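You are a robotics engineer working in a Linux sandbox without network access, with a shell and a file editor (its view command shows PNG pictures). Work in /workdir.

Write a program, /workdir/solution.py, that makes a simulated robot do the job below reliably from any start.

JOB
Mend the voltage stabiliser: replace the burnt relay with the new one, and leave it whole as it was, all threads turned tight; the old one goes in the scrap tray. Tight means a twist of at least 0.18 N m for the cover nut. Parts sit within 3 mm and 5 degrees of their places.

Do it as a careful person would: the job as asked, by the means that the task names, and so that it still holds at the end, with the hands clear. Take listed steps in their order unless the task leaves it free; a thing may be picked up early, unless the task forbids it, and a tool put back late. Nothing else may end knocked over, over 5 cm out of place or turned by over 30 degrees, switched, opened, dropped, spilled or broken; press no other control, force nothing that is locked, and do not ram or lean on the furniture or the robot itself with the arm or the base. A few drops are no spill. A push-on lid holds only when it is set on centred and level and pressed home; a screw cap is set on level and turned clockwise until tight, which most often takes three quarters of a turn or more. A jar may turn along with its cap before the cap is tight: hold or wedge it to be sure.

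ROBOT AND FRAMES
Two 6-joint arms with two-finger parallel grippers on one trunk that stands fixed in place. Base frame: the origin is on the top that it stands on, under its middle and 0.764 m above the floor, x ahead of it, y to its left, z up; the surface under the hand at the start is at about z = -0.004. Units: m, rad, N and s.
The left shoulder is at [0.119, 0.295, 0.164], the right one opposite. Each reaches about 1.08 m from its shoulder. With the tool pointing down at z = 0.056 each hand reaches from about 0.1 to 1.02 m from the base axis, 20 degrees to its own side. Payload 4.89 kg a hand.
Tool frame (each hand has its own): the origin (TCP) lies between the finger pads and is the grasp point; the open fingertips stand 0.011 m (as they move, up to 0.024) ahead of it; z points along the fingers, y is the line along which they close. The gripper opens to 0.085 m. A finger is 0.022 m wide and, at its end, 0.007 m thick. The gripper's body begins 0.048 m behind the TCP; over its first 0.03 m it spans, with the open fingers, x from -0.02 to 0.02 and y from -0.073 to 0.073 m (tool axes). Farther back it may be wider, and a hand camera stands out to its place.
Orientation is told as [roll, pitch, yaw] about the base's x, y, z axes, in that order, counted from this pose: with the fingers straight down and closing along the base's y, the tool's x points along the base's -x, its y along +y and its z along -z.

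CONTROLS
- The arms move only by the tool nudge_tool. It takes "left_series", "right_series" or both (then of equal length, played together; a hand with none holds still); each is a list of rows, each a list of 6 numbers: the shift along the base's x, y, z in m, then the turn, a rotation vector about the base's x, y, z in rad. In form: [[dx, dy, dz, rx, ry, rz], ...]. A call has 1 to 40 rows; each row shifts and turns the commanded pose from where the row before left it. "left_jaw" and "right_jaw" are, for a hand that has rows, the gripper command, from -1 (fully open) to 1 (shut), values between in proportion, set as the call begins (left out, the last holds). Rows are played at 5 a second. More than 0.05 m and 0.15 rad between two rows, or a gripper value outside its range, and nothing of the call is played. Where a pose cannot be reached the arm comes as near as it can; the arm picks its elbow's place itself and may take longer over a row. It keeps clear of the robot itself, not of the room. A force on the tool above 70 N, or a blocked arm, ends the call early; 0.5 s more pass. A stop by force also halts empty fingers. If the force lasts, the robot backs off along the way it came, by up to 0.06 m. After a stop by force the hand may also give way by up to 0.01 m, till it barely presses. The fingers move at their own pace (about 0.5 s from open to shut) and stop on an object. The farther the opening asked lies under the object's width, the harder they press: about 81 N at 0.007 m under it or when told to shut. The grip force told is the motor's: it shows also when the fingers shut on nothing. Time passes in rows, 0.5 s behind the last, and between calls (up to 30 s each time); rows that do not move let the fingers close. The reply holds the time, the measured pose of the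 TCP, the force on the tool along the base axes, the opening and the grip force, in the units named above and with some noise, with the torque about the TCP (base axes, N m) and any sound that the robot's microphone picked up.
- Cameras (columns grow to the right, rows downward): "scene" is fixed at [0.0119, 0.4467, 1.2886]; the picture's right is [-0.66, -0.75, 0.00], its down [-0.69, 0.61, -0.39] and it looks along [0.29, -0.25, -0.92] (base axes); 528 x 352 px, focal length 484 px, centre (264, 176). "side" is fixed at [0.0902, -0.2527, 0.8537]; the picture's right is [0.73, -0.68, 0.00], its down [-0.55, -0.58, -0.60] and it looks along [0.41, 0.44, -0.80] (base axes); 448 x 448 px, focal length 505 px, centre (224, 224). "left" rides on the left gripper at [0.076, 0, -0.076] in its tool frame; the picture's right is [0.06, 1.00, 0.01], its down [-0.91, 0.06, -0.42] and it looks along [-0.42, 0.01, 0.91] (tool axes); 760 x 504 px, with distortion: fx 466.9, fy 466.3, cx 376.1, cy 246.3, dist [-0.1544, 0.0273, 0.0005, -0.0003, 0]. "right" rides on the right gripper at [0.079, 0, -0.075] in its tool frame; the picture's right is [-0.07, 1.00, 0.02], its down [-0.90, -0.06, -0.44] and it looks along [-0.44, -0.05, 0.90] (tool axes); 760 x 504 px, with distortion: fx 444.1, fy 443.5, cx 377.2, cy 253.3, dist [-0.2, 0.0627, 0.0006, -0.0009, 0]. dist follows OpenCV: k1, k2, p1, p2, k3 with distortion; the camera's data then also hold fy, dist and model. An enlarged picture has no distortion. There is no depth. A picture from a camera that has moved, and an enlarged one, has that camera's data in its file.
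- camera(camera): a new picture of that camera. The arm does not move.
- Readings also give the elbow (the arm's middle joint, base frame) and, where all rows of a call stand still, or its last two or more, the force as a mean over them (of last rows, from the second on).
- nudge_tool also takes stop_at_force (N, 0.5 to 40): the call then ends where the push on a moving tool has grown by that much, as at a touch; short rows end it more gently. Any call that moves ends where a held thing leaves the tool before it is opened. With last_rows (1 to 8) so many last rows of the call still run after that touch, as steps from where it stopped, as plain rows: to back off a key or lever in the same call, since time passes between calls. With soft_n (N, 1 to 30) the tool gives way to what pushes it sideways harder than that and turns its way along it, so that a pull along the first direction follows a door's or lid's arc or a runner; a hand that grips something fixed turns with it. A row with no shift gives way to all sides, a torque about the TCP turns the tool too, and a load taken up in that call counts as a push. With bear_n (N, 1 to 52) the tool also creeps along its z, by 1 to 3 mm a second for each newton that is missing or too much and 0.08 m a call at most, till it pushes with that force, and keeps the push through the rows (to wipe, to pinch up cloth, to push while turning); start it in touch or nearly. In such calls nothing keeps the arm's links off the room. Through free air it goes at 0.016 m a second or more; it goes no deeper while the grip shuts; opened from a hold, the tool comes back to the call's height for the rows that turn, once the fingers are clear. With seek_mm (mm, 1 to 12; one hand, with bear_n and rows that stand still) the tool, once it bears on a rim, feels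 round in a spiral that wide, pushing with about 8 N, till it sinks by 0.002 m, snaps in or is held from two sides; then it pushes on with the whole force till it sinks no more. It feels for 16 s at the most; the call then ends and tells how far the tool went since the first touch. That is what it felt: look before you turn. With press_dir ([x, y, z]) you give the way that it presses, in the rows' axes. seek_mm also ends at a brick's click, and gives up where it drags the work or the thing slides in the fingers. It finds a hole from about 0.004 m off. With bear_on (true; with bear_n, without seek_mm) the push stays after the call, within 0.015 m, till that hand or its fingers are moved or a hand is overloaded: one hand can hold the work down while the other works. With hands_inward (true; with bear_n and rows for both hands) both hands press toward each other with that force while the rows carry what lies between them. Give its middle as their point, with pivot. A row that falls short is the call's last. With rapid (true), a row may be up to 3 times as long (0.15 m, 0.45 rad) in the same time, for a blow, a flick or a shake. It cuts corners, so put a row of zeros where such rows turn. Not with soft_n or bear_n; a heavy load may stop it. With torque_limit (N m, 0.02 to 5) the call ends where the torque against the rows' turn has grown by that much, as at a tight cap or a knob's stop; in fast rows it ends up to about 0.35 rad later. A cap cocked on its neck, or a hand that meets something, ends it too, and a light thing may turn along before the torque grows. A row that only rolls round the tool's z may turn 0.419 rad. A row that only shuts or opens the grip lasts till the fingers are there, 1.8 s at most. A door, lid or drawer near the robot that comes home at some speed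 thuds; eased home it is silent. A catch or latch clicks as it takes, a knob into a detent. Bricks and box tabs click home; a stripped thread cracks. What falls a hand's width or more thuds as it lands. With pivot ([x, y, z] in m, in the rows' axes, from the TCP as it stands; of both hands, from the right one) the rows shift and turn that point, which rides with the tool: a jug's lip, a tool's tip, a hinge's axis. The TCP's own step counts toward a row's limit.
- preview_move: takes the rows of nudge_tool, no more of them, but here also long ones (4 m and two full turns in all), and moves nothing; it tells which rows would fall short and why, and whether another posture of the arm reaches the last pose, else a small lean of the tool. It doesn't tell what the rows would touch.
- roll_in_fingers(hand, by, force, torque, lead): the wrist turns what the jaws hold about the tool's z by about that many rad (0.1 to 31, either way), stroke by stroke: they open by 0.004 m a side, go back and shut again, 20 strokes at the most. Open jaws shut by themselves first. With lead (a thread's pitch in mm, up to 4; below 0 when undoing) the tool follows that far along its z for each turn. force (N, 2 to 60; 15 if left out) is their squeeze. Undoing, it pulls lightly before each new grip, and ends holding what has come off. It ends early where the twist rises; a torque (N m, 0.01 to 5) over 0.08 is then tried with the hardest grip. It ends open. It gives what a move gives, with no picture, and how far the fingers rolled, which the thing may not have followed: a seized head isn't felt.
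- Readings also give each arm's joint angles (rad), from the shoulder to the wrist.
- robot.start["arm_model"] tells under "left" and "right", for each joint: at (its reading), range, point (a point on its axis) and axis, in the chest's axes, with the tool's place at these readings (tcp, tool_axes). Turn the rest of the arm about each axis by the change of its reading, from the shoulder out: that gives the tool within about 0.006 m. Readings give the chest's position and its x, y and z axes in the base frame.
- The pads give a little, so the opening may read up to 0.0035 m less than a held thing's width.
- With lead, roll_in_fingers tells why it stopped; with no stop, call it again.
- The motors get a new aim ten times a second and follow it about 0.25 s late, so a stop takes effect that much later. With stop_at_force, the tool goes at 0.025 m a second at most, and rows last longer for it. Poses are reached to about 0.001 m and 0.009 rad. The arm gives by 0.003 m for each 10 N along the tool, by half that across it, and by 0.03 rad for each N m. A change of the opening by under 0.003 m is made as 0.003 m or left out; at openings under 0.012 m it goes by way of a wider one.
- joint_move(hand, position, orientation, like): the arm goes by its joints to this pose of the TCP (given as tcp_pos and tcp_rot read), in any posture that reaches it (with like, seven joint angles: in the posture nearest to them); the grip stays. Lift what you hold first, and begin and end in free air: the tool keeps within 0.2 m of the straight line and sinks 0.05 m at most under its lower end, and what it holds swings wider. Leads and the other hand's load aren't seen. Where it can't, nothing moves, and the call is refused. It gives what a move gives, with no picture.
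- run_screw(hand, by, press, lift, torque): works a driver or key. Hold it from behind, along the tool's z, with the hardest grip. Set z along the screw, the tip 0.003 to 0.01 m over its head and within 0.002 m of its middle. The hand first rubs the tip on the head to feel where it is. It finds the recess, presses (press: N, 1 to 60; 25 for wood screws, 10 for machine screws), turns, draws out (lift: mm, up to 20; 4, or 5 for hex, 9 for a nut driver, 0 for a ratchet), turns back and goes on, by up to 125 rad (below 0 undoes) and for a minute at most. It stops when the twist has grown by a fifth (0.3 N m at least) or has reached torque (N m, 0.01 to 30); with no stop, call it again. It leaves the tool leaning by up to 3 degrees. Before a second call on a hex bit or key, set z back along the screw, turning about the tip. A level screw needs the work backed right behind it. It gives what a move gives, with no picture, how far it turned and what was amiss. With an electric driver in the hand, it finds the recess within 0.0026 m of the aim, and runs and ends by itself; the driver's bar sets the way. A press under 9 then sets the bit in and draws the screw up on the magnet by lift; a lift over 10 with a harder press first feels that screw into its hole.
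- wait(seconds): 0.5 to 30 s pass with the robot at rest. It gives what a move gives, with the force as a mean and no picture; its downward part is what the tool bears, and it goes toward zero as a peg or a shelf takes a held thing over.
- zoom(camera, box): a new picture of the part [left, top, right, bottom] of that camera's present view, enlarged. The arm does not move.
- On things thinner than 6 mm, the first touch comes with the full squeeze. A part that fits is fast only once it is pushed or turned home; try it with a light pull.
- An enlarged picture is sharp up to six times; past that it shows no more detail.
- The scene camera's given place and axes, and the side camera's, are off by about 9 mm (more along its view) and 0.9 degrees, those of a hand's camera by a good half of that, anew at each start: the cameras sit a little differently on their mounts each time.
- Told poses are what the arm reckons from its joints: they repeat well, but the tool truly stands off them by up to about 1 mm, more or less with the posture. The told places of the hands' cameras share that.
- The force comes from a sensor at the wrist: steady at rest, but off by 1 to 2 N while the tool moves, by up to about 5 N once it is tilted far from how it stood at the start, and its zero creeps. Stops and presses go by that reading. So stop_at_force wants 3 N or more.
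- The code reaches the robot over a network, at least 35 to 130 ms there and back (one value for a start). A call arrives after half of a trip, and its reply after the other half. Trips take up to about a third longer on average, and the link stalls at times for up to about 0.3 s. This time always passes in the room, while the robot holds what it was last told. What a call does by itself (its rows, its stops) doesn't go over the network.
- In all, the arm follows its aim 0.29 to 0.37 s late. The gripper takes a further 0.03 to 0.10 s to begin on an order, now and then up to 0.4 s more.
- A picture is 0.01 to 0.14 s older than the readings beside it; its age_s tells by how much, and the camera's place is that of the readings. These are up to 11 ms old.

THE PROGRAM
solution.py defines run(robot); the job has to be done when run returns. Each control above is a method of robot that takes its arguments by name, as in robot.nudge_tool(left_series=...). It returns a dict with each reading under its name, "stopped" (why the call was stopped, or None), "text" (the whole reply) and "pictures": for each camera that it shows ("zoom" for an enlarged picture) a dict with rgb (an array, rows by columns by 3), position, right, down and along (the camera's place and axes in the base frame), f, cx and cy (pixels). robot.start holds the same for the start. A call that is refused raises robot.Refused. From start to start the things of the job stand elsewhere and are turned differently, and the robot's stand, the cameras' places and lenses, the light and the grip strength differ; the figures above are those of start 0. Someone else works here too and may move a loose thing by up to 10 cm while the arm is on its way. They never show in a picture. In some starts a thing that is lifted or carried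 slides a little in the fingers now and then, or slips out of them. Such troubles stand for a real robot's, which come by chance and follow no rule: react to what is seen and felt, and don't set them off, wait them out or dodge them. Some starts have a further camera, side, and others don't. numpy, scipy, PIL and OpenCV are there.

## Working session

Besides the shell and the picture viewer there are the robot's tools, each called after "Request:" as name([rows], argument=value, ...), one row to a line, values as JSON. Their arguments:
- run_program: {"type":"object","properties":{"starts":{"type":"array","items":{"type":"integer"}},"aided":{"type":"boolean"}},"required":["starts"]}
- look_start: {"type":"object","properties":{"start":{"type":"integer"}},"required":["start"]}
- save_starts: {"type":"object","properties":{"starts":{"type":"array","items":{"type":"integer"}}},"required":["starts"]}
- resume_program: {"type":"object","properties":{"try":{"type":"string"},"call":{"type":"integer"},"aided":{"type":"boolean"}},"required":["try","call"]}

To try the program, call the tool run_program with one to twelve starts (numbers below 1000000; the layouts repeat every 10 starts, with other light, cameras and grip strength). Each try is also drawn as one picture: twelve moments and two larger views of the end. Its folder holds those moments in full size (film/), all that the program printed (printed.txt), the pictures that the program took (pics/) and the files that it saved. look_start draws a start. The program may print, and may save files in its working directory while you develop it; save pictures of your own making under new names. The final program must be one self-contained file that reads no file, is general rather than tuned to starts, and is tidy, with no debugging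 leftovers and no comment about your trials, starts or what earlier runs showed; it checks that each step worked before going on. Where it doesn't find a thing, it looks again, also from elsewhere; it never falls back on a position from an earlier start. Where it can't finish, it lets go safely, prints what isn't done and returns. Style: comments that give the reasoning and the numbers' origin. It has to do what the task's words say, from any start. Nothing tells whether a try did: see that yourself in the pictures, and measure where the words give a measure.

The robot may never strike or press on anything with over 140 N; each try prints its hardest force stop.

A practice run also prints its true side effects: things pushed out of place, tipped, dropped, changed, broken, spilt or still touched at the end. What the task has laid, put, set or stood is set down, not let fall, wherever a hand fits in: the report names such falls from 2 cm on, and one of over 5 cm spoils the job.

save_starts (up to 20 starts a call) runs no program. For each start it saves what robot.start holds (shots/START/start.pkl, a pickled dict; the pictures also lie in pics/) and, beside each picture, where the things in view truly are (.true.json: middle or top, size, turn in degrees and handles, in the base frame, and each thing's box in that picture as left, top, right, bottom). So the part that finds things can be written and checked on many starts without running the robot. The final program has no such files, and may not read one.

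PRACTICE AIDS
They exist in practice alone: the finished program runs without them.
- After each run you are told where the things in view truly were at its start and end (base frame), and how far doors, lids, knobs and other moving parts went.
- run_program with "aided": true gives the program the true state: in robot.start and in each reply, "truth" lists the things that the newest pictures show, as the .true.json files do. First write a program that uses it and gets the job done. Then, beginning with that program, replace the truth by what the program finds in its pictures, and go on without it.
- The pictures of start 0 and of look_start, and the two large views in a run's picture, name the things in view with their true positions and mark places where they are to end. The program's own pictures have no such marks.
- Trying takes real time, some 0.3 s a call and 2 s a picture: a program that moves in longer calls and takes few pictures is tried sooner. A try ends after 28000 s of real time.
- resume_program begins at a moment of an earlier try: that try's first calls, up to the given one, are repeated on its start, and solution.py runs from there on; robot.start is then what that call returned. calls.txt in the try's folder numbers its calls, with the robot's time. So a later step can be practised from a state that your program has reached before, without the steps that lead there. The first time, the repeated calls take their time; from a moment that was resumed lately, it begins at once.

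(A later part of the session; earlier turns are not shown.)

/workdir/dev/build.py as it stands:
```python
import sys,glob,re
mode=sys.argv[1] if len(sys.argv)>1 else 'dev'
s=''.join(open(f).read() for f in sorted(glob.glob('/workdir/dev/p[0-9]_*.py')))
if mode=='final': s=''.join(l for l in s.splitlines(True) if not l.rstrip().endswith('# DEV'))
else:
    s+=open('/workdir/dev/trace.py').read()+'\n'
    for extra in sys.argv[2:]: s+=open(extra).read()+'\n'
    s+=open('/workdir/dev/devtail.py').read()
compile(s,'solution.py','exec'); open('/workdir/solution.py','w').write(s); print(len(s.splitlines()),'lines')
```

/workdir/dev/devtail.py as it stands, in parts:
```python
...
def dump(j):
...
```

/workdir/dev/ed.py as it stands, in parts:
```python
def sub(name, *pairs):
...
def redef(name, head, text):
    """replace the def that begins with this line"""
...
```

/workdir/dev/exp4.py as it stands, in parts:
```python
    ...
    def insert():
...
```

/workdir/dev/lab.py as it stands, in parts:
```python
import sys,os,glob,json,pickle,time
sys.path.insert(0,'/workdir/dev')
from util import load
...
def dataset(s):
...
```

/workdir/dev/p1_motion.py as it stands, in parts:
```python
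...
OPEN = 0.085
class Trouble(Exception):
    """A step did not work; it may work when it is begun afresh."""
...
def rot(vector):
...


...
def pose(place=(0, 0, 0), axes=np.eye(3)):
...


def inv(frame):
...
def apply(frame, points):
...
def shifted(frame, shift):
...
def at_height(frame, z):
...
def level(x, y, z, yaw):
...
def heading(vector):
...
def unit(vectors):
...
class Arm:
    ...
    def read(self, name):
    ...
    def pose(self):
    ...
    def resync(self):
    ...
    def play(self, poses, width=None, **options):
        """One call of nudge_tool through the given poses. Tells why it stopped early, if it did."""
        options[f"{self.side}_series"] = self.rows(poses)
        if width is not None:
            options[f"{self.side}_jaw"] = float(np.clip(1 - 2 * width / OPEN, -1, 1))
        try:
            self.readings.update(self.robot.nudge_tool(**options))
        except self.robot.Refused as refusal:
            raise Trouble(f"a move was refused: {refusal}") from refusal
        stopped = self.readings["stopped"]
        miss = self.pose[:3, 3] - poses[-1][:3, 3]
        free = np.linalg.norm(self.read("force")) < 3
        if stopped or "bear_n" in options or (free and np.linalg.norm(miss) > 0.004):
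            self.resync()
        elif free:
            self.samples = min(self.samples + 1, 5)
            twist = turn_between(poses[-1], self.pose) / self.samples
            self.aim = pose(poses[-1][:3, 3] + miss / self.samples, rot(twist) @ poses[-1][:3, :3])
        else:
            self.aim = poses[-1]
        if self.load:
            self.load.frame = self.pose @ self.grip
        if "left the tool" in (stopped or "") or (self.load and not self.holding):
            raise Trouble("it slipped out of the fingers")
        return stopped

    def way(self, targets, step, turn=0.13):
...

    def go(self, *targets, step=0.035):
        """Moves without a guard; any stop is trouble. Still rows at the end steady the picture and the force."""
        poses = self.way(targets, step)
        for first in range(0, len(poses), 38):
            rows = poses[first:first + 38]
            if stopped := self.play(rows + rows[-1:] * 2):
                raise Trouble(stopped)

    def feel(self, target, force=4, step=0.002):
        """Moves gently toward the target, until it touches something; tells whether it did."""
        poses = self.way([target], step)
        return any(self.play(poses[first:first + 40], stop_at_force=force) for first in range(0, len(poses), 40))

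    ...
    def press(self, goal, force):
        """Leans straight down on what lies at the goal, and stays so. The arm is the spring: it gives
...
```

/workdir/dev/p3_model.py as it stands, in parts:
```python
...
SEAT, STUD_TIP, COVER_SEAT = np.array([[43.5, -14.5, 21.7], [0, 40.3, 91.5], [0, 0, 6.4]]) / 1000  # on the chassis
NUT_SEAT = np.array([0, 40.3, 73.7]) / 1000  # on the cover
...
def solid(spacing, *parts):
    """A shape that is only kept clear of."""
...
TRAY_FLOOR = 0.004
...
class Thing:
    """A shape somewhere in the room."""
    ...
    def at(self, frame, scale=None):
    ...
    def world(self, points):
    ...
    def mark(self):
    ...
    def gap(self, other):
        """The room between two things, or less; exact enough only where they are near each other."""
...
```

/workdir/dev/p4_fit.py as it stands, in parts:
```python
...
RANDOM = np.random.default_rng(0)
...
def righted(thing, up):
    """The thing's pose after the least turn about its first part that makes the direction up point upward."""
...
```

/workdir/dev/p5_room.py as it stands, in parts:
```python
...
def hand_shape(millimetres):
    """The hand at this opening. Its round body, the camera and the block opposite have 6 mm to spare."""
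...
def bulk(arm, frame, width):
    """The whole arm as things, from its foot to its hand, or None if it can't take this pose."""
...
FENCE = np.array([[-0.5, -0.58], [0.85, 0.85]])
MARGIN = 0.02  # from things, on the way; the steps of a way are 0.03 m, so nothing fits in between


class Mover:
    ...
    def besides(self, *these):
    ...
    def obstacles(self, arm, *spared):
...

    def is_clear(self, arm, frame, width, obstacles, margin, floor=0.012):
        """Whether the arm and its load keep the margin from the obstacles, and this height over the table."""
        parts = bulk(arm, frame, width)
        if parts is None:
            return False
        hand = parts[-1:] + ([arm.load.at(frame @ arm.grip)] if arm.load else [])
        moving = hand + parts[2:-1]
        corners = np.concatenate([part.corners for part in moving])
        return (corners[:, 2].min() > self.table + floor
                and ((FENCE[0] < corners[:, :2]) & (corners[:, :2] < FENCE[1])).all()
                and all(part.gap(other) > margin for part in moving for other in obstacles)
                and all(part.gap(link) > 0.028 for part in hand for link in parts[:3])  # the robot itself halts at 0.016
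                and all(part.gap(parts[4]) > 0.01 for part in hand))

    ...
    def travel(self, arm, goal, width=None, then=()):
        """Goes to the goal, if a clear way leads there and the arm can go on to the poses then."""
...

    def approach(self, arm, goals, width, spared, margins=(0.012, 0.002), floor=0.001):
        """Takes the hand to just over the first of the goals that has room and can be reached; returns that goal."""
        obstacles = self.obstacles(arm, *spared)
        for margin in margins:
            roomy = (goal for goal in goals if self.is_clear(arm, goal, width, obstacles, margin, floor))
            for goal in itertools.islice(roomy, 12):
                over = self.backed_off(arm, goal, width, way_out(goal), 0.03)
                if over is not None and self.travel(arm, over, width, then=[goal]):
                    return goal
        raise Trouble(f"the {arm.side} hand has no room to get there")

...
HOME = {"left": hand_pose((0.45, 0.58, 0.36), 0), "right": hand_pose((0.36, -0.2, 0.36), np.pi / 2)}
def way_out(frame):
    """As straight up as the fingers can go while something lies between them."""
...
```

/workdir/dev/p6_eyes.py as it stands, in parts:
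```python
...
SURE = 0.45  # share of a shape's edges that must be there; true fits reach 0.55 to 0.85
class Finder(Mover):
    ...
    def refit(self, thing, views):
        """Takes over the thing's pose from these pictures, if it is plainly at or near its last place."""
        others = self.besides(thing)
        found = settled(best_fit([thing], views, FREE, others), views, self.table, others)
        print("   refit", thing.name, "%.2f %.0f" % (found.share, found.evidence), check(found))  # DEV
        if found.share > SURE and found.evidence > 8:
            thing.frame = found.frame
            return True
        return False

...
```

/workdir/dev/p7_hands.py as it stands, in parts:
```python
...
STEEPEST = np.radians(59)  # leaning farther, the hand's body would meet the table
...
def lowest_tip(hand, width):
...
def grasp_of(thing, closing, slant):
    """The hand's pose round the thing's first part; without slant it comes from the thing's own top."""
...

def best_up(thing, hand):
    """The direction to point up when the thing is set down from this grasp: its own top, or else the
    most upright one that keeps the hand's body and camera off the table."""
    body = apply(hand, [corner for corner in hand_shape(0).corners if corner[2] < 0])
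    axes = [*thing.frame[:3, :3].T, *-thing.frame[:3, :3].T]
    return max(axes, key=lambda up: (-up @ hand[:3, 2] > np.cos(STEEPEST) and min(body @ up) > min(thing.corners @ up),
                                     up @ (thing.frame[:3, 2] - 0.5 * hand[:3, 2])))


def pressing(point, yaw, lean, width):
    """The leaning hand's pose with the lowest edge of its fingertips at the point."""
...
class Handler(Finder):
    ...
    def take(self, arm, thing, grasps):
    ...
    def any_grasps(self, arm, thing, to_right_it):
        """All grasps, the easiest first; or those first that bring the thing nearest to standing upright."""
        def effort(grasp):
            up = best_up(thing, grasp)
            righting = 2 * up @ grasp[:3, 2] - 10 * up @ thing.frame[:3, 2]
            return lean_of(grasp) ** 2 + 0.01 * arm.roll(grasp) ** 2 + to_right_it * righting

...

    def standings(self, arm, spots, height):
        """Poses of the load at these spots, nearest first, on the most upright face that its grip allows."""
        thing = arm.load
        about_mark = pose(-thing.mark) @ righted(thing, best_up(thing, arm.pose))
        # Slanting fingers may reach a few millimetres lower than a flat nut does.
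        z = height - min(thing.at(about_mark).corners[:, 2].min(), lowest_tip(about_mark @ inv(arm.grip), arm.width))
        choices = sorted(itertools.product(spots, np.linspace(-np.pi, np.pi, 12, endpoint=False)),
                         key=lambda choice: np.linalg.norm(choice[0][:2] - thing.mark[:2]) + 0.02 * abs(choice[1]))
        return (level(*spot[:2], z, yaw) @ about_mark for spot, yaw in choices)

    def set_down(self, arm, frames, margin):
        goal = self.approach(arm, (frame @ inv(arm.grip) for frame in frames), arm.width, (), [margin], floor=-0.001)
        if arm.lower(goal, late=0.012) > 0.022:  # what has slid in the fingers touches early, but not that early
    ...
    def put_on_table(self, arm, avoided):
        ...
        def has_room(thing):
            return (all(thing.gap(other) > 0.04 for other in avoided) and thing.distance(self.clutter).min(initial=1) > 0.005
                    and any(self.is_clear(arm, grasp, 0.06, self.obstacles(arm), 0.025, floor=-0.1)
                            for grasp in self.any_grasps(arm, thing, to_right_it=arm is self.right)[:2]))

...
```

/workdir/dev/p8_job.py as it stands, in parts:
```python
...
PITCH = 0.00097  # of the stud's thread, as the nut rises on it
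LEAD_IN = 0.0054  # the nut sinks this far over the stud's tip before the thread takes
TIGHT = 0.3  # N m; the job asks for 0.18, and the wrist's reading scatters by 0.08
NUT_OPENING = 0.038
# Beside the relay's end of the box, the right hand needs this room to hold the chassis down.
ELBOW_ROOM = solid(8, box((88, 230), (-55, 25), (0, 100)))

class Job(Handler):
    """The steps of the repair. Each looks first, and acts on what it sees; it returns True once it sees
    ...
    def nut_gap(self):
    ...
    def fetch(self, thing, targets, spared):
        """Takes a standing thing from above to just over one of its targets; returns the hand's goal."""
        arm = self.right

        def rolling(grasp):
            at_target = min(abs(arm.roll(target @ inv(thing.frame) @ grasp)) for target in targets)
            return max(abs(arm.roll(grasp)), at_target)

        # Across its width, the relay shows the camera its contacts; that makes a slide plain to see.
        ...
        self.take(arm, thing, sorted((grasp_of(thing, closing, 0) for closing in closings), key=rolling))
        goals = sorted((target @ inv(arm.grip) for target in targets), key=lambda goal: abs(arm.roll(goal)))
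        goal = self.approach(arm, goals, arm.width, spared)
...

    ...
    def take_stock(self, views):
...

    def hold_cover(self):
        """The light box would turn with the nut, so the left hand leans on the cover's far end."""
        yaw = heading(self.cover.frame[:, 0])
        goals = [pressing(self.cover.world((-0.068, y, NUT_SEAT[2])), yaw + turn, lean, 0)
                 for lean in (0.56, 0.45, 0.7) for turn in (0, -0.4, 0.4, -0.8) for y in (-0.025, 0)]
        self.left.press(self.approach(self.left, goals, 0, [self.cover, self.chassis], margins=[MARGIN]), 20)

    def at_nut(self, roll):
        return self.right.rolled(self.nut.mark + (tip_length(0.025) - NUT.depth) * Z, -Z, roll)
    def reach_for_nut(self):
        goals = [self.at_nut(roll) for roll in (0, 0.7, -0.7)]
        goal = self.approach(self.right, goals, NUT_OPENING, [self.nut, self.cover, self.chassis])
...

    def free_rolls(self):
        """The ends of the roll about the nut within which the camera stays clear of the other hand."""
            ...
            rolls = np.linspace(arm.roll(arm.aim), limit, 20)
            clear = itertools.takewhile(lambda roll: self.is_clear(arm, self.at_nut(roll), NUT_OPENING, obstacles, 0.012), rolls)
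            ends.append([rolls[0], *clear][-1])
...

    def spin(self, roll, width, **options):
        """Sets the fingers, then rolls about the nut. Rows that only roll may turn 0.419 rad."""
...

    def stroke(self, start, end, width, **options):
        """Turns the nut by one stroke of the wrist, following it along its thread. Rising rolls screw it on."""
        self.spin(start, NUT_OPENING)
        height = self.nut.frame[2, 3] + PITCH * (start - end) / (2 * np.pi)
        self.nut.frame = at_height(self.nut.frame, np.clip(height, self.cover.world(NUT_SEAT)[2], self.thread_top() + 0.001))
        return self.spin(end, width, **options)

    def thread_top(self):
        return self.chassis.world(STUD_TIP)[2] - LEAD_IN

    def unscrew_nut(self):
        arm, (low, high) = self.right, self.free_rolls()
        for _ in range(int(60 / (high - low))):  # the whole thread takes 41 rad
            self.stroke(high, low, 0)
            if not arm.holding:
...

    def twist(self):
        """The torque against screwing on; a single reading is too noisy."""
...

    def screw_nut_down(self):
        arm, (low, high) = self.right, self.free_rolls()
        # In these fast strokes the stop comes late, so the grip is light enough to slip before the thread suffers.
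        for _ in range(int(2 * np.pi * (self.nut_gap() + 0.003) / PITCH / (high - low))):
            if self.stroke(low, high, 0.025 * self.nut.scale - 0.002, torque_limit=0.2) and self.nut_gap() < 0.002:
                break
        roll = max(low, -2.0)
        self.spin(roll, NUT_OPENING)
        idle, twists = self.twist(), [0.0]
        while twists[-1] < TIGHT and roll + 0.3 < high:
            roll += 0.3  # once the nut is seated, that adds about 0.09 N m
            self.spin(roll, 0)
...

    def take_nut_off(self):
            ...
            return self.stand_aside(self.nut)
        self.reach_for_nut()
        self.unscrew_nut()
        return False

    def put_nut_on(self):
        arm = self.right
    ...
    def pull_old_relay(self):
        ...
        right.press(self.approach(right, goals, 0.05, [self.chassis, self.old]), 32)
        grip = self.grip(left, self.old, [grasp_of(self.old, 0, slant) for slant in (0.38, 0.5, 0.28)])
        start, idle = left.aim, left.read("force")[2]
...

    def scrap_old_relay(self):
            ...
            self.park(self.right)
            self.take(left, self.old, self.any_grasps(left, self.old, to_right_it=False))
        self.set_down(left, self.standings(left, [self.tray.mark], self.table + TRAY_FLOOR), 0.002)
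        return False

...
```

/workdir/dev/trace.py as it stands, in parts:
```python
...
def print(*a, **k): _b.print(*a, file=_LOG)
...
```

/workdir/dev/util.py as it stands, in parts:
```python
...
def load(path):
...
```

```bash
cd /workdir && cat > tmp/e.py <<'E'
import sys; sys.path.insert(0,'/workdir/dev')
from ed import *
sub('p1','''        if "left the tool" in (stopped or "") or (self.load and not self.holding):
            raise Trouble("it slipped out of the fingers")
''','''            if not self.holding:
                raise Trouble(f"the {self.load.name} slipped out of the fingers")
''')
redef('p1','def go(','''
    def go(self, *targets, step=0.035):
        """Moves without a guard. Still rows at the end steady the picture and the force."""
        poses = self.way(targets, step)
        while poses:
            rows = poses[:38]
            stopped = self.play(rows + rows[-1:] * 2)
            # Fingers that cease to press on something are reported as having lost it; any other stop is trouble.
            if stopped and "left the tool" not in stopped:
                raise Trouble(stopped)
            poses = poses[np.argmin([np.linalg.norm(row - self.aim) for row in rows]) if stopped else len(rows):]
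''')
redef('p5','def is_clear','''
    def is_clear(self, arm, frame, width, obstacles, margin, floor=0.012, from_itself=0.005):
        """Whether the arm and its load keep the margin from the obstacles, and this height over the table."""
        parts = bulk(arm, frame, width)
        if parts is None:
            return False
        hand = parts[-1:] + ([arm.load.at(frame @ arm.grip)] if arm.load else [])
        moving = hand + parts[2:-1]
        corners = np.concatenate([part.corners for part in moving])
        return (corners[:, 2].min() > self.table + floor
                and ((FENCE[0] < corners[:, :2]) & (corners[:, :2] < FENCE[1])).all()
                and all(part.gap(other) > margin for part in moving for other in obstacles)
                and all(part.gap(link) > from_itself for part in hand for link in parts[:5]))
''')
redef('p5','def approach','''
    def entrance(self, arm, goal, width, spared, margin, floor):
        """The nearest pose over the goal that the arm may travel to, if it has room all the way down; or None."""
        for height in np.arange(0, 0.3, 0.015):
            frame = shifted(goal, height * way_out(goal))
            # The robot halts a hand that comes within 16 mm of its own shoulder.
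            if not self.is_clear(arm, frame, width, self.obstacles(arm, *spared), margin, floor, 0.017 + margin):
                return None
            if height > 0.025 and self.is_clear(arm, frame, width, self.obstacles(arm), MARGIN):
                return frame
        return None

    def approach(self, arm, goals, width, spared, margins=(0.012, 0.0), floor=0.001):
        """Takes the hand to just over the first of the goals that has room and can be reached; returns that goal."""
        for margin in margins:
            entrances = ((goal, self.entrance(arm, goal, width, spared, margin, floor)) for goal in goals)
            for goal, over in itertools.islice((pair for pair in entrances if pair[1] is not None), 12):
                if self.travel(arm, over, width, then=[goal]):
                    return goal
        raise Trouble(f"the {arm.side} hand has no room to get there")
''')
sub('p6','''        if found.share > SURE and found.evidence > 8:
''','''        # A faint outline, as of the dark relay in the tray, will do just where it was expected.
        if found.evidence > 5 and (found.share > SURE or np.abs(found.corners - thing.corners).max() < 0.004):
''')
redef('p7','def best_up','''
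def ups(thing, hand):
    """The directions that may point up when the thing is set down from this grasp, the most upright first.
    The hand's body and camera must stay off the table."""
    body = apply(hand, [corner for corner in hand_shape(0).corners if corner[2] < 0])
    axes = sorted([*thing.frame[:3, :3].T, *-thing.frame[:3, :3].T], key=lambda up: up @ hand[:3, 2])
    slanting = [up for up in axes[1:] if -up @ hand[:3, 2] > np.cos(STEEPEST) and min(body @ up) > min(thing.corners @ up)]
    return sorted(axes[:1] + slanting, key=lambda up: -round(up @ thing.frame[:3, 2]))
''')
sub('p7','up = best_up(thing, grasp)','up = ups(thing, grasp)[0]')
redef('p7','def standings','''
    def standings(self, arm, spots, height):
        """Poses of the load at these spots, nearest first. A little chance keeps a bad choice from recurring."""
        thing = arm.load
        choices = sorted(itertools.product(spots, np.linspace(-np.pi, np.pi, 12, endpoint=False)), key=lambda choice:
                         np.linalg.norm(choice[0][:2] - thing.mark[:2]) + 0.02 * (abs(choice[1]) + RANDOM.random()))
        for up in ups(thing, arm.pose):
            about_mark = pose(-thing.mark) @ righted(thing, up)
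            # Slanting fingers may reach a few millimetres lower than a flat nut does.
            z = height - min(thing.at(about_mark).corners[:, 2].min(), lowest_tip(about_mark @ inv(arm.grip), arm.width))
            yield from (level(*spot[:2], z, yaw) @ about_mark for spot, yaw in choices)
''')
sub('p7','''any(self.is_clear(arm, grasp, 0.06, self.obstacles(arm), 0.025, floor=-0.1)
''','''any(self.entrance(arm, grasp, 0.06, (), 0.02, floor=-0.1) is not None
''')
redef('p8','def hold_cover','''
    def hold_cover(self):
        """The light box would turn with the nut, so the left hand presses on the cover, leaning away from the nut."""
        points = self.cover.world([(x, y, NUT_SEAT[2]) for x, y in ((-0.068, -0.025), (-0.06, -0.045), (0, -0.048))])
        goals = [pressing(point, heading(self.cover.world(NUT_SEAT) - point) + turn, lean, 0)
                 for point in points for turn in (-0.4, -0.8, 0, 0.4, 0.8) for lean in (0.6, 0.75)]
        self.left.press(self.approach(self.left, goals, 0, [self.cover, self.chassis], margins=(MARGIN, 0.012)), 20)
''')
redef('p8','def stroke','''
    def stroke(self, start, end, width, **options):
        """Turns the nut by one stroke of the wrist, following it along its thread. Rising rolls screw it on."""
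        def follow(roll):
            height = first_height + PITCH * (start - roll) / (2 * np.pi)
            self.nut.frame = at_height(self.nut.frame, np.clip(height, self.cover.world(NUT_SEAT)[2], self.thread_top() + 0.001))

        first_height = self.nut.frame[2, 3]
        self.spin(start, NUT_OPENING)
        follow(end)
        stopped = self.spin(end, width, **options)
        follow(self.right.roll(self.right.aim))
        return stopped
''')
redef('p8','def twist','''
    def tighten_nut(self, low, high):
        """Turns on in short steps with the hardest grip; tells whether two of them met a tight nut's twist."""
        self.spin(low, NUT_OPENING)
        idle, twists = self.right.read("wrist_torque")[2], []
        for roll in np.arange(low + 0.3, high, 0.3):  # on a seated nut, each step adds about 0.08 N m
            self.spin(roll, 0)
            twists.append(self.right.read("wrist_torque")[2] - idle)  # at once: the pads creep, and the twist fades
            if len(twists) > 1 and not 0.1 < sorted(twists)[-2] < TIGHT:  # a free nut takes 0.06 at most
                break
        print("   twists", idle, np.round(twists, 2), "gap %.1f" % (1000 * self.nut_gap()))  # DEV
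        return sorted(twists)[-2] > 0.22  # weak pads may slip short of TIGHT
''')
redef('p8','def screw_nut_down','''
    def screw_nut_down(self):
        low, high = self.free_rolls()
        for _ in range(int(80 / (high - low))):
            # In these fast strokes the stop comes late, so the grip is light enough to slip before the thread suffers.
            stopped = self.stroke(low, high, 0.025 * self.nut.scale - 0.0028, torque_limit=0.2)
            if self.nut_gap() < (0.002 if stopped else 0.0001) and self.tighten_nut(low, high):
                self.tight = True
                return
        raise Trouble("the nut didn't get tight")
''')
sub('p8','''            self.reach_for_nut()
        elif self.stand_aside''','''            self.reach_for_nut()
            if self.tight:  # tight, yet not down: it is cocked
                self.tight = False
                return self.unscrew_nut()
        elif self.stand_aside''',"TIGHT = 0.3  # N m; the job asks for 0.18, and the wrist's reading scatters by 0.08","TIGHT = 0.32  # N m; the job asks for 0.18, and the wrist's reading scatters by 0.05")
E
python tmp/e.py; cat > tmp/t11.py <<'E'
exec(open('/workdir/dev/lab.py').read())
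class R: Refused=KeyError
def setpose(j,a,f,w):
    j.readings[a.side+'_tcp_pos']=f[:3,3]; j.readings[a.side+'_tcp_rot']=Rotation.from_matrix(f[:3,:3]@np.diag([-1.,1,-1])).as_euler('xyz'); j.readings[a.side+'_gripper_width']=w; a.resync()
def job(s):
    r=R(); r.start=pickle.load(open(f'shots/{s}/start.pkl','rb')); j=Job(r); f=f'tmp/stock{s}.pkl'
    if not os.path.exists(f):
        W,zt,T,sc=dataset(s); j.table=zt; j.take_stock(W[:7]); pickle.dump((zt,j.clutter,[(t.name,t.frame,t.scale,t.shape.corners) for t in j.things]),open(f,'wb'))
    j.table,j.clutter,th=pickle.load(open(f,'rb')); by={t.name:t for t in (j.chassis,j.cover,j.nut,j.old,j.new,j.tray)}; j.things=[]
    for n,fr,sc,c in th:
        t=by.get(n) or Thing(n,solid(4,c*1000)); t.frame,t.scale=fr,sc; j.things.append(t)
    for a in (j.left,j.right): setpose(j,a,HOME[a.side],OPEN)
    return j
if __name__=='__main__':
  for s in range(10,20):
    j=self=job(s); o=j.entrance(j.right,j.at_nut(0),NUT_OPENING,[j.nut,j.cover,j.chassis],0.012,0); setpose(j,j.right,o,NUT_OPENING)
    points = self.cover.world([(x, y, NUT_SEAT[2]) for x, y in ((-0.068, -0.025), (-0.06, -0.045), (0, -0.048))])
    goals = [((i,turn,lean),pressing(point, heading(self.cover.world(NUT_SEAT) - point) + turn, lean, 0)) for i,point in enumerate(points) for turn in (-0.4, -0.8, 0, 0.4, 0.8) for lean in (0.6, 0.75)]
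    for m in (0.02,0.012):
        ok=[(k,g) for k,g in goals if j.entrance(j.left,g,0,[j.cover,j.chassis],m,0) is not None]
        if ok: break
    msg=''
    if ok:
        setpose(j,j.left,ok[0][1],0); setpose(j,j.right,j.at_nut(0),NUT_OPENING); msg=(m,len(ok),ok[0][0],np.round(j.free_rolls(),1))
    # the pull and the tray
    j=self=job(s); j.things=j.besides(j.cover,j.nut,j.new); left,right=j.left,j.right
    edge, yaw = self.chassis.world((0.079, SEAT[1], 0.0196)), heading(-self.chassis.frame[:, 0])
    g=pressing(edge,yaw,0.52,0.05); a=j.entrance(right,g,0.05,[j.chassis,j.old],0,0) is not None; setpose(j,right,g,0.05)
    b=[int(j.entrance(left,grasp_of(j.old,0,sl),0.051,[j.old],0,0) is not None) for sl in (0.38,0.33,0.44)]
    setpose(j,right,HOME['right'],OPEN); c=[]
    for rv,sl in (((0,0,0),0.38),((0,0,0),-0.35),((0,1,0),np.pi/2+0.35),((0,1,0),np.pi/2-0.35),((0,1,0),np.pi/2+0.61),((0,1,0),np.pi/2-0.61)):
        j.old.frame=pose((0.4,0,0.2),rot(np.array(rv)*np.pi/2)); g=grasp_of(j.old,0,sl); setpose(j,left,g,0.033); left.load,left.grip=j.old,inv(g)@j.old.frame
        c.append(sum(j.entrance(left,f@inv(left.grip),0.033,(),0,-0.001) is not None for f in j.standings(left,[j.tray.mark],j.table+TRAY_FLOOR)))
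    print(s,msg,'pull',a,b,'tray',c)
E
time python tmp/t11.py | grep -v "^   "
```

```text
10 (0.02, 9, (0, -0.4, 0.75), array([-2.8,  1.4])) pull True [1, 1, 0] tray [7, 9, 8, 9, 0, 0]
11 (0.02, 5, (0, 0, 0.6), array([-2.8,  0.8])) pull True [1, 1, 0] tray [5, 5, 4, 4, 0, 0]
12 (0.02, 18, (0, -0.4, 0.6), array([-2.8,  1.2])) pull True [1, 1, 0] tray [9, 10, 8, 9, 0, 0]
13 (0.012, 1, (2, 0, 0.75), array([-2.8,  0. ])) pull True [1, 1, 0] tray [2, 0, 2, 0, 0, 0]
14 (0.02, 3, (0, -0.4, 0.6), array([-2.8,  1.5])) pull True [1, 1, 0] tray [1, 0, 0, 0, 0, 0]Traceback (most recent call last):
  File "/workdir/tmp/t11.py", line 24, in <module>
    setpose(j,j.left,ok[0][1],0); setpose(j,j.right,j.at_nut(0),NUT_OPENING); msg=(m,len(ok),ok[0][0],np.round(j.free_rolls(),1))
                                                                                                               ~~~~~~~~~~~~^^
  File "/workdir/dev/p8_job.py", line 173, in free_rolls
    raise Trouble("there is no room to turn the nut")
Trouble: there is no room to turn the nut

real	0m41.553s
user	0m49.280s
sys	0m0.756s
```

```bash
cd /workdir && sed -i 's/margin, floor, 0.017 + margin):/margin, floor, 0.005 + 1.4 * margin):/' dev/p5_room.py && cat > tmp/t12.py <<'E'
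__name__='x'; exec(open('/workdir/tmp/t11.py').read())
for s in (10,11,13,14,15,16,18,19):
    j=self=job(s); right,left=j.right,j.left; res=[]
    print(s,j.cover.frame[:2,3],'%.0f'%np.degrees(heading(j.cover.frame[:,0])),'tray',j.tray.mark[:2],end=' ')
    for i,(x,y) in enumerate(((-0.068,0.02),(-0.068, -0.025), (-0.065, -0.045), (-0.03,-0.048),(0, -0.048))):
      point=self.cover.world((x, y, NUT_SEAT[2]))
      for turn in (-1.2,-0.8,-0.4,0,0.4,0.8):
        for lean in (0.45,0.6,0.75):
            g=pressing(point, heading(self.cover.world(NUT_SEAT) - point) + turn, lean, 0)
            setpose(j,right,HOME['right'],OPEN)
            if not j.is_clear(left,g,0,j.obstacles(left,j.cover,j.chassis),0.02,0,0.022) or not j.is_clear(left,shifted(g,0.03*Z),0,j.obstacles(left),0.02,0,0.022): continue
            L=bulk(left,g,0); rolls=np.linspace(-2.8,2.8,9)
            gaps=np.array([min(p.gap(o) for p in bulk(right,j.at_nut(r),NUT_OPENING)[5:] for o in L[4:]) for r in rolls])
            res.append((np.minimum(gaps,0.025).sum(),i,turn,lean,(gaps*1000).round().astype(int)))
    print(len(res))
    for r in sorted(res,key=lambda r:-r[0])[:3]: print('    ',*r[1:])
E
time python tmp/t12.py | grep -v "^   [a-z]"
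```

```text
10 [0.41 0.15] -110 tray [0.37 0.35] 57
     2 -0.4 0.75 [35 34 36 36 29 28 13  6 27]
     1 0 0.75 [28 26 34 34 24 24 10 -1 26]
     1 -0.4 0.75 [23 21 29 29 24 26 13 -5 17]
11 [0.4  0.11] -83 tray [0.28 0.37] 57
     4 0 0.75 [28 28 21 23 18 -6 22 24 22]
     3 0 0.75 [33 33 28 27 23 -3  1 23 25]
     2 0.4 0.6 [29 31 28 25 26  7 -9 23 23]
13 [0.35 0.2 ] -79 tray [0.21 0.38] 26
     4 0 0.75 [27 27 21 22 23 -7 22 22 21]
     4 0.4 0.75 [ 25  26  18  18   8 -10  20  19  21]
     4 0 0.6 [ 14  14  16  15  12 -21  11  15  16]
14 [0.32 0.22] -115 tray [0.2  0.39] 27
     1 -0.4 0.75 [25 25 30 31 24 28 23 -2 12]
     2 -0.8 0.75 [24 21 27 32 31 22 21 -1 15]
     1 -0.4 0.6 [ 19  18  21  23  26  17  20 -16   3]
15 [0.31 0.16] -71 tray [0.21 0.38] 23
     2 0.8 0.75 [32 31 19 19 26  1  6 20 24]
     4 -0.4 0.75 [ 25  25  21  22  21 -11  15  16  18]
     3 0 0.6 [ 21  21  21  21  22 -17  -2  19  19]
16 [ 0.31 -0.  ] -64 tray [0.32 0.29] 39
     2 -0.4 0.75 [33 34 33 31 29  6  1 29 33]
     1 0 0.75 [29 33 33 26 23 -2 -3 23 27]
     1 -0.4 0.75 [21 25 25 21 23  4 -8 22 24]
18 [0.45 0.09] -126 tray [0.43 0.3 ] 60
     2 -0.4 0.75 [33 30 36 36 30 33 20  5 22]
     1 0 0.75 [27 23 31 31 23 27 23 -1 27]
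     2 0 0.75 [38 30 41 41 31 32 11  7 31]
19 [0.39 0.15] -80 tray [0.27 0.39] 50
     4 0 0.75 [31 31 23 24 19 -3 24 27 24]
     2 0.8 0.75 [31 36 20 20 27  6  5 22 25]
     3 0.4 0.75 [29 29 21 27 22 -4 10 25 23]
real	0m25.794s
user	0m29.384s
sys	0m0.543s
```

```bash
cd /workdir && cat > tmp/e.py <<'E'
import sys; sys.path.insert(0,'/workdir/dev')
from ed import *
sub('p8','((-0.068, -0.025), (-0.06, -0.045), (0, -0.048))','((-0.065, -0.045), (-0.068, -0.025), (0, -0.048))',
'for point in points for turn in (-0.4, -0.8, 0, 0.4, 0.8) for lean in (0.6, 0.75)]','for lean in (0.75, 0.6) for point in points for turn in (-0.4, 0, -0.8, 0.4, 0.8)]',
'margins=(MARGIN, 0.012)), 20)','margins=(0.018, 0.01)), 20)',
'NUT_OPENING, obstacles, 0.012), rolls)','NUT_OPENING, obstacles, 0.006), rolls)',
'[self.at_nut(roll) for roll in (0, 0.7, -0.7)]','[self.at_nut(AWAY + more) for more in (0, 0.7, -0.7)]',
'abs(arm.roll(goal)))','abs(arm.roll(goal) - AWAY))',
'NUT_OPENING = 0.038\n','NUT_OPENING = 0.038\nAWAY = -1.0  # this roll turns the right hand\'s camera away from the left arm\n',
'for slant in (0.38, 0.5, 0.28)','for slant in (0.36, 0.31, 0.42)',
'''            self.take(left, self.old, self.any_grasps(left, self.old, to_right_it=False))
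        self.set_down(left, self.standings(left, [self.tray.mark], self.table + TRAY_FLOOR), 0.002)
''','''            grasps = self.any_grasps(left, self.old, to_right_it=False)
            # The tray may stand so near to the arm's foot that only a leaning hand gets in.
            self.take(left, self.old, sorted(grasps, key=lambda grasp: round(abs(grasp[2, 0] + 0.35), 1)))
        middle = self.tray.mark
        spots = [middle, middle + 0.018 * unit((middle - left.base) * (1, 1, 0))]
        frames = (frame for spot in spots for frame in self.standings(left, [spot], self.table + TRAY_FLOOR))
        self.set_down(left, frames, 0.0)
''')
E
python tmp/e.py; python - <<'E'
s=open('/workdir/tmp/t11.py').read()
s=s.replace('j.at_nut(0)','j.at_nut(AWAY)').replace('((-0.068, -0.025), (-0.06, -0.045), (0, -0.048))','((-0.065, -0.045), (-0.068, -0.025), (0, -0.048))').replace('for i,point in enumerate(points) for turn in (-0.4, -0.8, 0, 0.4, 0.8) for lean in (0.6, 0.75)]','for lean in (0.75, 0.6) for i,point in enumerate(points) for turn in (-0.4, 0, -0.8, 0.4, 0.8)]').replace('(0.02,0.012)','(0.018,0.01)').replace('(0.38,0.33,0.44)','(0.36,0.31,0.42)')
s=s.replace("c.append(sum(j.entrance(left,f@inv(left.grip),0.033,(),0,-0.001) is not None for f in j.standings(left,[j.tray.mark],j.table+TRAY_FLOOR)))","c.append((float(g[2,0].round(2)),[sum(j.entrance(left,f@inv(left.grip),0.033,(),0,-0.001) is not None for f in j.standings(left,[j.tray.mark+d*unit((j.tray.mark-left.base)*(1,1,0))],j.table+TRAY_FLOOR)) for d in (0,0.018)]))").replace(",((0,1,0),np.pi/2+0.61),((0,1,0),np.pi/2-0.61)","").replace('((0,0,0),0.38)','((0,0,0),0.36)')
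open('/workdir/tmp/t11.py','w').write(s)
E
time python tmp/t11.py | grep -v "^   "
```

```text
10 (0.018, 12, (0, -0.4, 0.75), array([-2.8,  1.4])) pull True [1, 0, 0] tray [(-0.35, [8, 9]), (0.34, [9, 10]), (-0.34, [8, 1]), (0.34, [9, 2])]
11 (0.018, 10, (0, -0.8, 0.75), array([-2.8,  1. ])) pull True [1, 0, 0] tray [(-0.35, [5, 6]), (0.34, [6, 7]), (-0.34, [4, 1]), (0.34, [5, 2])]
12 (0.018, 21, (0, -0.4, 0.75), array([-2.8,  2.8])) pull True [1, 1, 1] tray [(-0.35, [9, 9]), (0.34, [10, 10]), (-0.34, [8, 1]), (0.34, [9, 2])]
13 (0.018, 2, (2, 0, 0.75), array([-2.8,  0. ])) pull True [1, 0, 0] tray [(-0.35, [2, 3]), (0.34, [0, 2]), (-0.34, [2, 1]), (0.34, [0, 0])]
14 (0.018, 4, (0, -0.8, 0.75), array([-2.8,  1.8])) pull True [1, 1, 1] tray [(-0.35, [2, 2]), (0.34, [0, 1]), (-0.34, [1, 0]), (0.34, [0, 0])]
15 (0.018, 3, (0, 0.8, 0.75), array([-2.8,  0.6])) pull True [1, 0, 0] tray [(-0.35, [2, 3]), (0.34, [0, 2]), (-0.34, [2, 1]), (0.34, [0, 0])]
16 (0.018, 6, (0, -0.4, 0.75), array([-2.8,  0.6])) pull True [1, 0, 0] tray [(-0.35, [7, 8]), (0.34, [8, 9]), (-0.34, [7, 1]), (0.34, [8, 3])]
17 (0.018, 17, (0, -0.4, 0.75), array([-2.8,  1. ])) pull True [1, 0, 0] tray [(-0.35, [7, 9]), (0.34, [9, 10]), (-0.34, [7, 3]), (0.34, [9, 4])]
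18 (0.018, 16, (0, -0.4, 0.75), array([-2.8,  1.6])) pull True [1, 0, 0] tray [(-0.35, [11, 11]), (0.34, [11, 11]), (-0.34, [11, 3]), (0.34, [11, 2])]
19 (0.018, 9, (0, 0.8, 0.75), array([-2.8,  0.6])) pull True [1, 1, 1] tray [(-0.35, [4, 5]), (0.34, [4, 6]), (-0.34, [4, 0]), (0.34, [4, 2])]
real	0m21.690s
user	0m23.256s
sys	0m0.176s
```

```bash
cd /workdir && cat > tmp/e.py <<'E'
import sys; sys.path.insert(0,'/workdir/dev')
from ed import *
sub('p5','margins=(0.012, 0.0), floor=0.001):','margins=(0.012, 0.002, SQUEEZE), floor=0.001):',
'so nothing fits in between\n','so nothing fits in between\nSQUEEZE = -0.003  # the last resort near a goal: half of what the shapes have to spare\n')
sub('p8','self.set_down(left, frames, 0.0)','self.set_down(left, frames, SQUEEZE)','for slant in (0.36, 0.31, 0.42)','for slant in (0.37, 0.33)')
E
python tmp/e.py; python dev/build.py
```

```text
1617 lines
```

Request:
run_program(starts=[1,2,3,4,5,6,7,8,9], aided=true)

```text
start 1: the program ran to its end; ended at 846 s after 436 calls; force stops 0; side effects: none; picture: runs/020_start1/film.png
truly, at the start (base frame, m): stabiliser chassis middle [0.401, 0.114, 0.036], turned -83.0 degrees; stabiliser cover middle [0.401, 0.114, 0.046], turned -83.0 degrees; new relay middle [0.321, -0.072, 0.004], turned -105.0 degrees; cover nut middle [0.441, 0.118, 0.079], turned -109.0 degrees; scrap top [0.28, 0.369, -0.005], turned -70.0 degrees; stabiliser leaflet middle [0.661, 0.241, 0.123], turned -84.0 degrees; scrap tray middle [0.28, 0.369, 0.005], turned -70.0 degrees; white lamp wire middle [0.73, 0.823, 0.201]
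truly, at the end (base frame, m): stabiliser chassis middle [0.399, 0.116, 0.036], turned -89.0 degrees; stabiliser cover middle [0.4, 0.115, 0.046], turned -89.0 degrees; new relay middle [0.386, 0.072, 0.035], turned -88.0 degrees; cover nut middle [0.44, 0.117, 0.078], turned -26.0 degrees; burnt relay middle [0.278, 0.371, 0.016], turned -113.0 degrees; scrap top [0.281, 0.369, -0.005], turned -70.0 degrees; white lamp wire middle [0.73, 0.823, 0.201]
The stabiliser is mended.

start 2: the program ran to its end; ended at 1020 s after 510 calls; force stops 0; side effects: none; picture: runs/020_start2/film.png
truly, at the start (base frame, m): stabiliser chassis middle [0.423, 0.108, 0.043], turned -108.0 degrees; stabiliser cover middle [0.423, 0.108, 0.053], turned -108.0 degrees; new relay middle [0.309, -0.086, 0.01], turned -104.0 degrees; cover nut middle [0.463, 0.095, 0.086], turned -108.0 degrees; scrap top [0.373, 0.336, 0.0], turned -85.0 degrees; stabiliser leaflet middle [0.685, -0.006, 0.129], turned -106.0 degrees; scrap tray middle [0.373, 0.336, 0.01], turned -85.0 degrees
truly, at the end (base frame, m): stabiliser chassis middle [0.423, 0.107, 0.043], turned -112.0 degrees; stabiliser cover middle [0.423, 0.106, 0.053], turned -112.0 degrees; new relay middle [0.393, 0.071, 0.041], turned -111.0 degrees; cover nut middle [0.461, 0.091, 0.086], turned -8.0 degrees; burnt relay middle [0.374, 0.336, 0.022], turned -109.0 degrees; scrap top [0.373, 0.336, 0.0], turned -85.0 degrees; scrap tray middle [0.373, 0.336, 0.01], turned -85.0 degrees
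Beginning afresh: the new relay is no longer where it was. | The stabiliser is mended.

start 3: the program ran to its end; ended at 488 s after 270 calls; force stops 0; side effects: none; picture: runs/020_start3/film.png
truly, at the start (base frame, m): stabiliser chassis middle [0.35, 0.203, 0.041], turned -79.0 degrees; stabiliser cover middle [0.35, 0.203, 0.051], turned -79.0 degrees; new relay middle [0.297, -0.048, 0.01], turned -88.0 degrees; cover nut middle [0.389, 0.21, 0.083], turned -79.0 degrees; scrap top [0.208, 0.375, 0.001], turned -76.0 degrees; scrap tray middle [0.208, 0.375, 0.012], turned -76.0 degrees; white lamp wire middle [0.64, 0.889, 0.207]
truly, at the end (base frame, m): stabiliser chassis middle [0.35, 0.203, 0.041], turned -79.0 degrees; stabiliser cover middle [0.35, 0.203, 0.051], turned -79.0 degrees; new relay middle [0.279, -0.061, 0.018], turned -148.0 degrees; cover nut middle [0.389, 0.21, 0.083], turned -79.0 degrees; scrap top [0.208, 0.375, 0.001], turned -76.0 degrees; white lamp wire middle [0.64, 0.889, 0.207]; old tape strip middle [0.277, -0.363, -0.001]
Beginning afresh: the left hand has no room to get there. | Beginning afresh: the left hand has no room to get there. | Beginning afresh: the left hand has no room to get there. | Beginning afresh: the left hand has no room to get there. | Beginning afresh: the left hand has no room to get there. | Not done: take the nut off; take the cover off; put the burnt relay in the scrap tray; plug the new relay in;

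start 4: the program ran to its end; ended at 466 s after 230 calls; force stops 0; side effects: none; picture: runs/020_start4/film.png
truly, at the start (base frame, m): stabiliser chassis middle [0.322, 0.217, 0.045], turned -115.0 degrees; stabiliser cover middle [0.322, 0.217, 0.055], turned -115.0 degrees; new relay middle [0.281, -0.044, 0.011], turned -95.0 degrees; cover nut middle [0.36, 0.199, 0.088], turned -115.0 degrees; scrap top [0.202, 0.388, 0.001], turned -91.0 degrees; white lamp wire middle [0.659, 0.898, 0.207]; stabiliser leaflet middle [0.642, 0.111, 0.13], turned -64.0 degrees; scrap tray middle [0.202, 0.388, 0.013], turned -91.0 degrees
truly, at the end (base frame, m): stabiliser chassis middle [0.321, 0.216, 0.045], turned -115.0 degrees; stabiliser cover middle [0.427, -0.082, 0.048], turned -115.0 degrees; new relay middle [0.302, -0.039, 0.02], turned -35.0 degrees; cover nut middle [0.44, 0.1, 0.006], turned 80.0 degrees; burnt relay middle [0.289, 0.182, 0.043], turned -115.0 degrees; scrap top [0.202, 0.388, 0.001], turned -91.0 degrees; white lamp wire middle [0.659, 0.898, 0.207]
Beginning afresh: the camera couldn't get a view. | Beginning afresh: the camera couldn't get a view. | Beginning afresh: the camera couldn't get a view. | Beginning afresh: the camera couldn't get a view. | Beginning afresh: the camera couldn't get a view. | Not done: put the burnt relay in the scrap tray; plug the new relay in; put the cover on; screw the nut tight.

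start 5: the program ran to its end; ended at 436 s after 231 calls; force stops 0; side effects: none; picture: runs/020_start5/film.png
truly, at the start (base frame, m): stabiliser chassis middle [0.307, 0.16, 0.036], turned -71.0 degrees; stabiliser cover middle [0.307, 0.16, 0.046], turned -71.0 degrees; new relay middle [0.278, -0.096, 0.004], turned -49.0 degrees; cover nut middle [0.345, 0.172, 0.078], turned -154.0 degrees; scrap top [0.213, 0.376, -0.005], turned -70.0 degrees; stabiliser leaflet middle [0.521, 0.196, 0.123], turned -68.0 degrees; scrap tray middle [0.213, 0.376, 0.005], turned -70.0 degrees; white lamp wire middle [0.572, 0.853, 0.201]
truly, at the end (base frame, m): stabiliser chassis middle [0.307, 0.16, 0.036], turned -71.0 degrees; stabiliser cover middle [0.426, -0.178, 0.039], turned -71.0 degrees; new relay middle [0.26, -0.08, 0.012], turned -19.0 degrees; cover nut middle [0.198, 0.04, -0.001], turned -21.0 degrees; burnt relay middle [0.308, 0.115, 0.034], turned -71.0 degrees; scrap top [0.213, 0.376, -0.005], turned -70.0 degrees; white lamp wire middle [0.572, 0.853, 0.201]
Beginning afresh: the camera couldn't get a view. | Beginning afresh: the camera couldn't get a view. | Beginning afresh: the camera couldn't get a view. | Beginning afresh: the camera couldn't get a view. | Beginning afresh: the camera couldn't get a view. | Not done: put the burnt relay in the scrap tray; plug the new relay in; put the cover on; screw the nut tight.

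start 6: the program ran to its end; ended at 524 s after 297 calls; force stops 0; side effects: none; picture: runs/020_start6/film.png
truly, at the start (base frame, m): stabiliser chassis middle [0.313, 0.0, 0.039], turned -64.0 degrees; stabiliser cover middle [0.313, 0.0, 0.049], turned -64.0 degrees; new relay middle [0.187, -0.133, 0.007], turned -95.0 degrees; cover nut middle [0.348, 0.018, 0.08], turned -64.0 degrees; scrap top [0.326, 0.288, -0.002], turned -101.0 degrees; stabiliser leaflet middle [0.531, -0.105, 0.127], turned -106.0 degrees; white lamp wire middle [0.843, 0.596, 0.205]; scrap tray middle [0.326, 0.288, 0.009], turned -101.0 degrees
truly, at the end (base frame, m): stabiliser chassis middle [0.313, 0.0, 0.039], turned -64.0 degrees; stabiliser cover middle [0.313, 0.0, 0.049], turned -64.0 degrees; new relay middle [0.185, -0.14, 0.007], turned -5.0 degrees; cover nut middle [0.348, 0.018, 0.08], turned -64.0 degrees; scrap top [0.326, 0.288, -0.002], turned -101.0 degrees; stabiliser leaflet middle [0.531, -0.105, 0.127], turned -106.0 degrees; white lamp wire middle [0.843, 0.596, 0.205]; taped tail of the lead middle [0.636, 0.735, -0.003]
Not done: stand the new relay up; take the nut off; take the cover off; put the burnt relay in the scrap tray;

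start 7: the program ran to its end; ended at 1057 s after 525 calls; force stops 0; side effects: none; picture: runs/020_start7/film.png
truly, at the start (base frame, m): stabiliser chassis middle [0.428, 0.08, 0.044], turned -94.0 degrees; stabiliser cover middle [0.428, 0.08, 0.054], turned -94.0 degrees; new relay middle [0.321, -0.063, 0.013], turned -92.0 degrees; cover nut middle [0.467, 0.077, 0.087], turned 11.0 degrees; scrap top [0.373, 0.353, 0.004], turned -70.0 degrees; stabiliser leaflet middle [0.637, -0.025, 0.133], turned -84.0 degrees; scrap tray middle [0.373, 0.353, 0.015], turned -70.0 degrees
truly, at the end (base frame, m): stabiliser chassis middle [0.48, 0.115, 0.044], turned 159.0 degrees; stabiliser cover middle [0.48, 0.114, 0.054], turned 159.0 degrees; new relay middle [0.445, 0.142, 0.042], turned -19.0 degrees; cover nut middle [0.466, 0.078, 0.085], turned -54.0 degrees; burnt relay middle [0.372, 0.355, 0.025], turned -94.0 degrees; scrap top [0.374, 0.353, 0.004], turned -70.0 degrees; scrap tray middle [0.374, 0.353, 0.015], turned -70.0 degrees; stabiliser leaflet middle [0.673, -0.029, 0.133], turned -92.0 degrees
Beginning afresh: the new relay is no longer where it was. | Beginning afresh: the cover slipped out of the fingers. | The stabiliser is mended.

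start 8: the program ran to its end; ended at 1071 s after 549 calls; force stops 0; side effects: none; picture: runs/020_start8/film.png
truly, at the start (base frame, m): stabiliser chassis middle [0.45, 0.085, 0.044], turned -126.0 degrees; stabiliser cover middle [0.45, 0.085, 0.054], turned -126.0 degrees; new relay middle [0.305, -0.127, 0.012], turned -73.0 degrees; cover nut middle [0.482, 0.062, 0.086], turned 49.0 degrees; scrap top [0.432, 0.3, 0.003], turned -115.0 degrees; stabiliser leaflet middle [0.698, 0.003, 0.131], turned -85.0 degrees; scrap tray middle [0.432, 0.3, 0.014], turned -115.0 degrees
truly, at the end (base frame, m): stabiliser chassis middle [0.45, 0.084, 0.044], turned -127.0 degrees; stabiliser cover middle [0.45, 0.084, 0.054], turned -127.0 degrees; new relay middle [0.413, 0.058, 0.043], turned -126.0 degrees; cover nut middle [0.482, 0.06, 0.085], turned 135.0 degrees; burnt relay middle [0.432, 0.302, 0.024], turned -126.0 degrees; scrap top [0.432, 0.3, 0.003], turned -115.0 degrees
Beginning afresh: the new relay slipped out of the fingers. | Beginning afresh: the new relay slipped out of the fingers. | Beginning afresh: the new relay slipped out of the fingers. | Beginning afresh: the right arm has no way out. | Beginning afresh: the right arm has no way out. | The stabiliser is mended.

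start 9: the program ran to its end; ended at 531 s after 262 calls; force stops 0; side effects: none; picture: runs/020_start9/film.png
truly, at the start (base frame, m): stabiliser chassis middle [0.39, 0.149, 0.039], turned -80.0 degrees; stabiliser cover middle [0.39, 0.149, 0.049], turned -80.0 degrees; new relay middle [0.335, -0.039, 0.005], turned -107.0 degrees; cover nut middle [0.431, 0.156, 0.083], turned 88.0 degrees; scrap top [0.271, 0.387, -0.005], turned -89.0 degrees; stabiliser leaflet middle [0.677, 0.198, 0.124], turned -88.0 degrees; scrap tray middle [0.271, 0.387, 0.006], turned -89.0 degrees
truly, at the end (base frame, m): stabiliser chassis middle [0.39, 0.149, 0.039], turned -80.0 degrees; stabiliser cover middle [0.206, 0.121, 0.042], turned -80.0 degrees; new relay middle [0.299, -0.061, 0.014], turned -168.0 degrees; cover nut middle [0.501, -0.02, 0.0], turned -175.0 degrees; burnt relay middle [0.383, 0.102, 0.037], turned -80.0 degrees; scrap top [0.271, 0.387, -0.005], turned -89.0 degrees; white lamp wire middle [0.775, 0.81, 0.202]
Beginning afresh: the camera couldn't get a view. | Beginning afresh: the camera couldn't get a view. | Beginning afresh: the camera couldn't get a view. | Beginning afresh: the camera couldn't get a view. | Beginning afresh: the camera couldn't get a view. | Not done: put the burnt relay in the scrap tray; plug the new relay in; put the cover on; screw the nut tight.
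```

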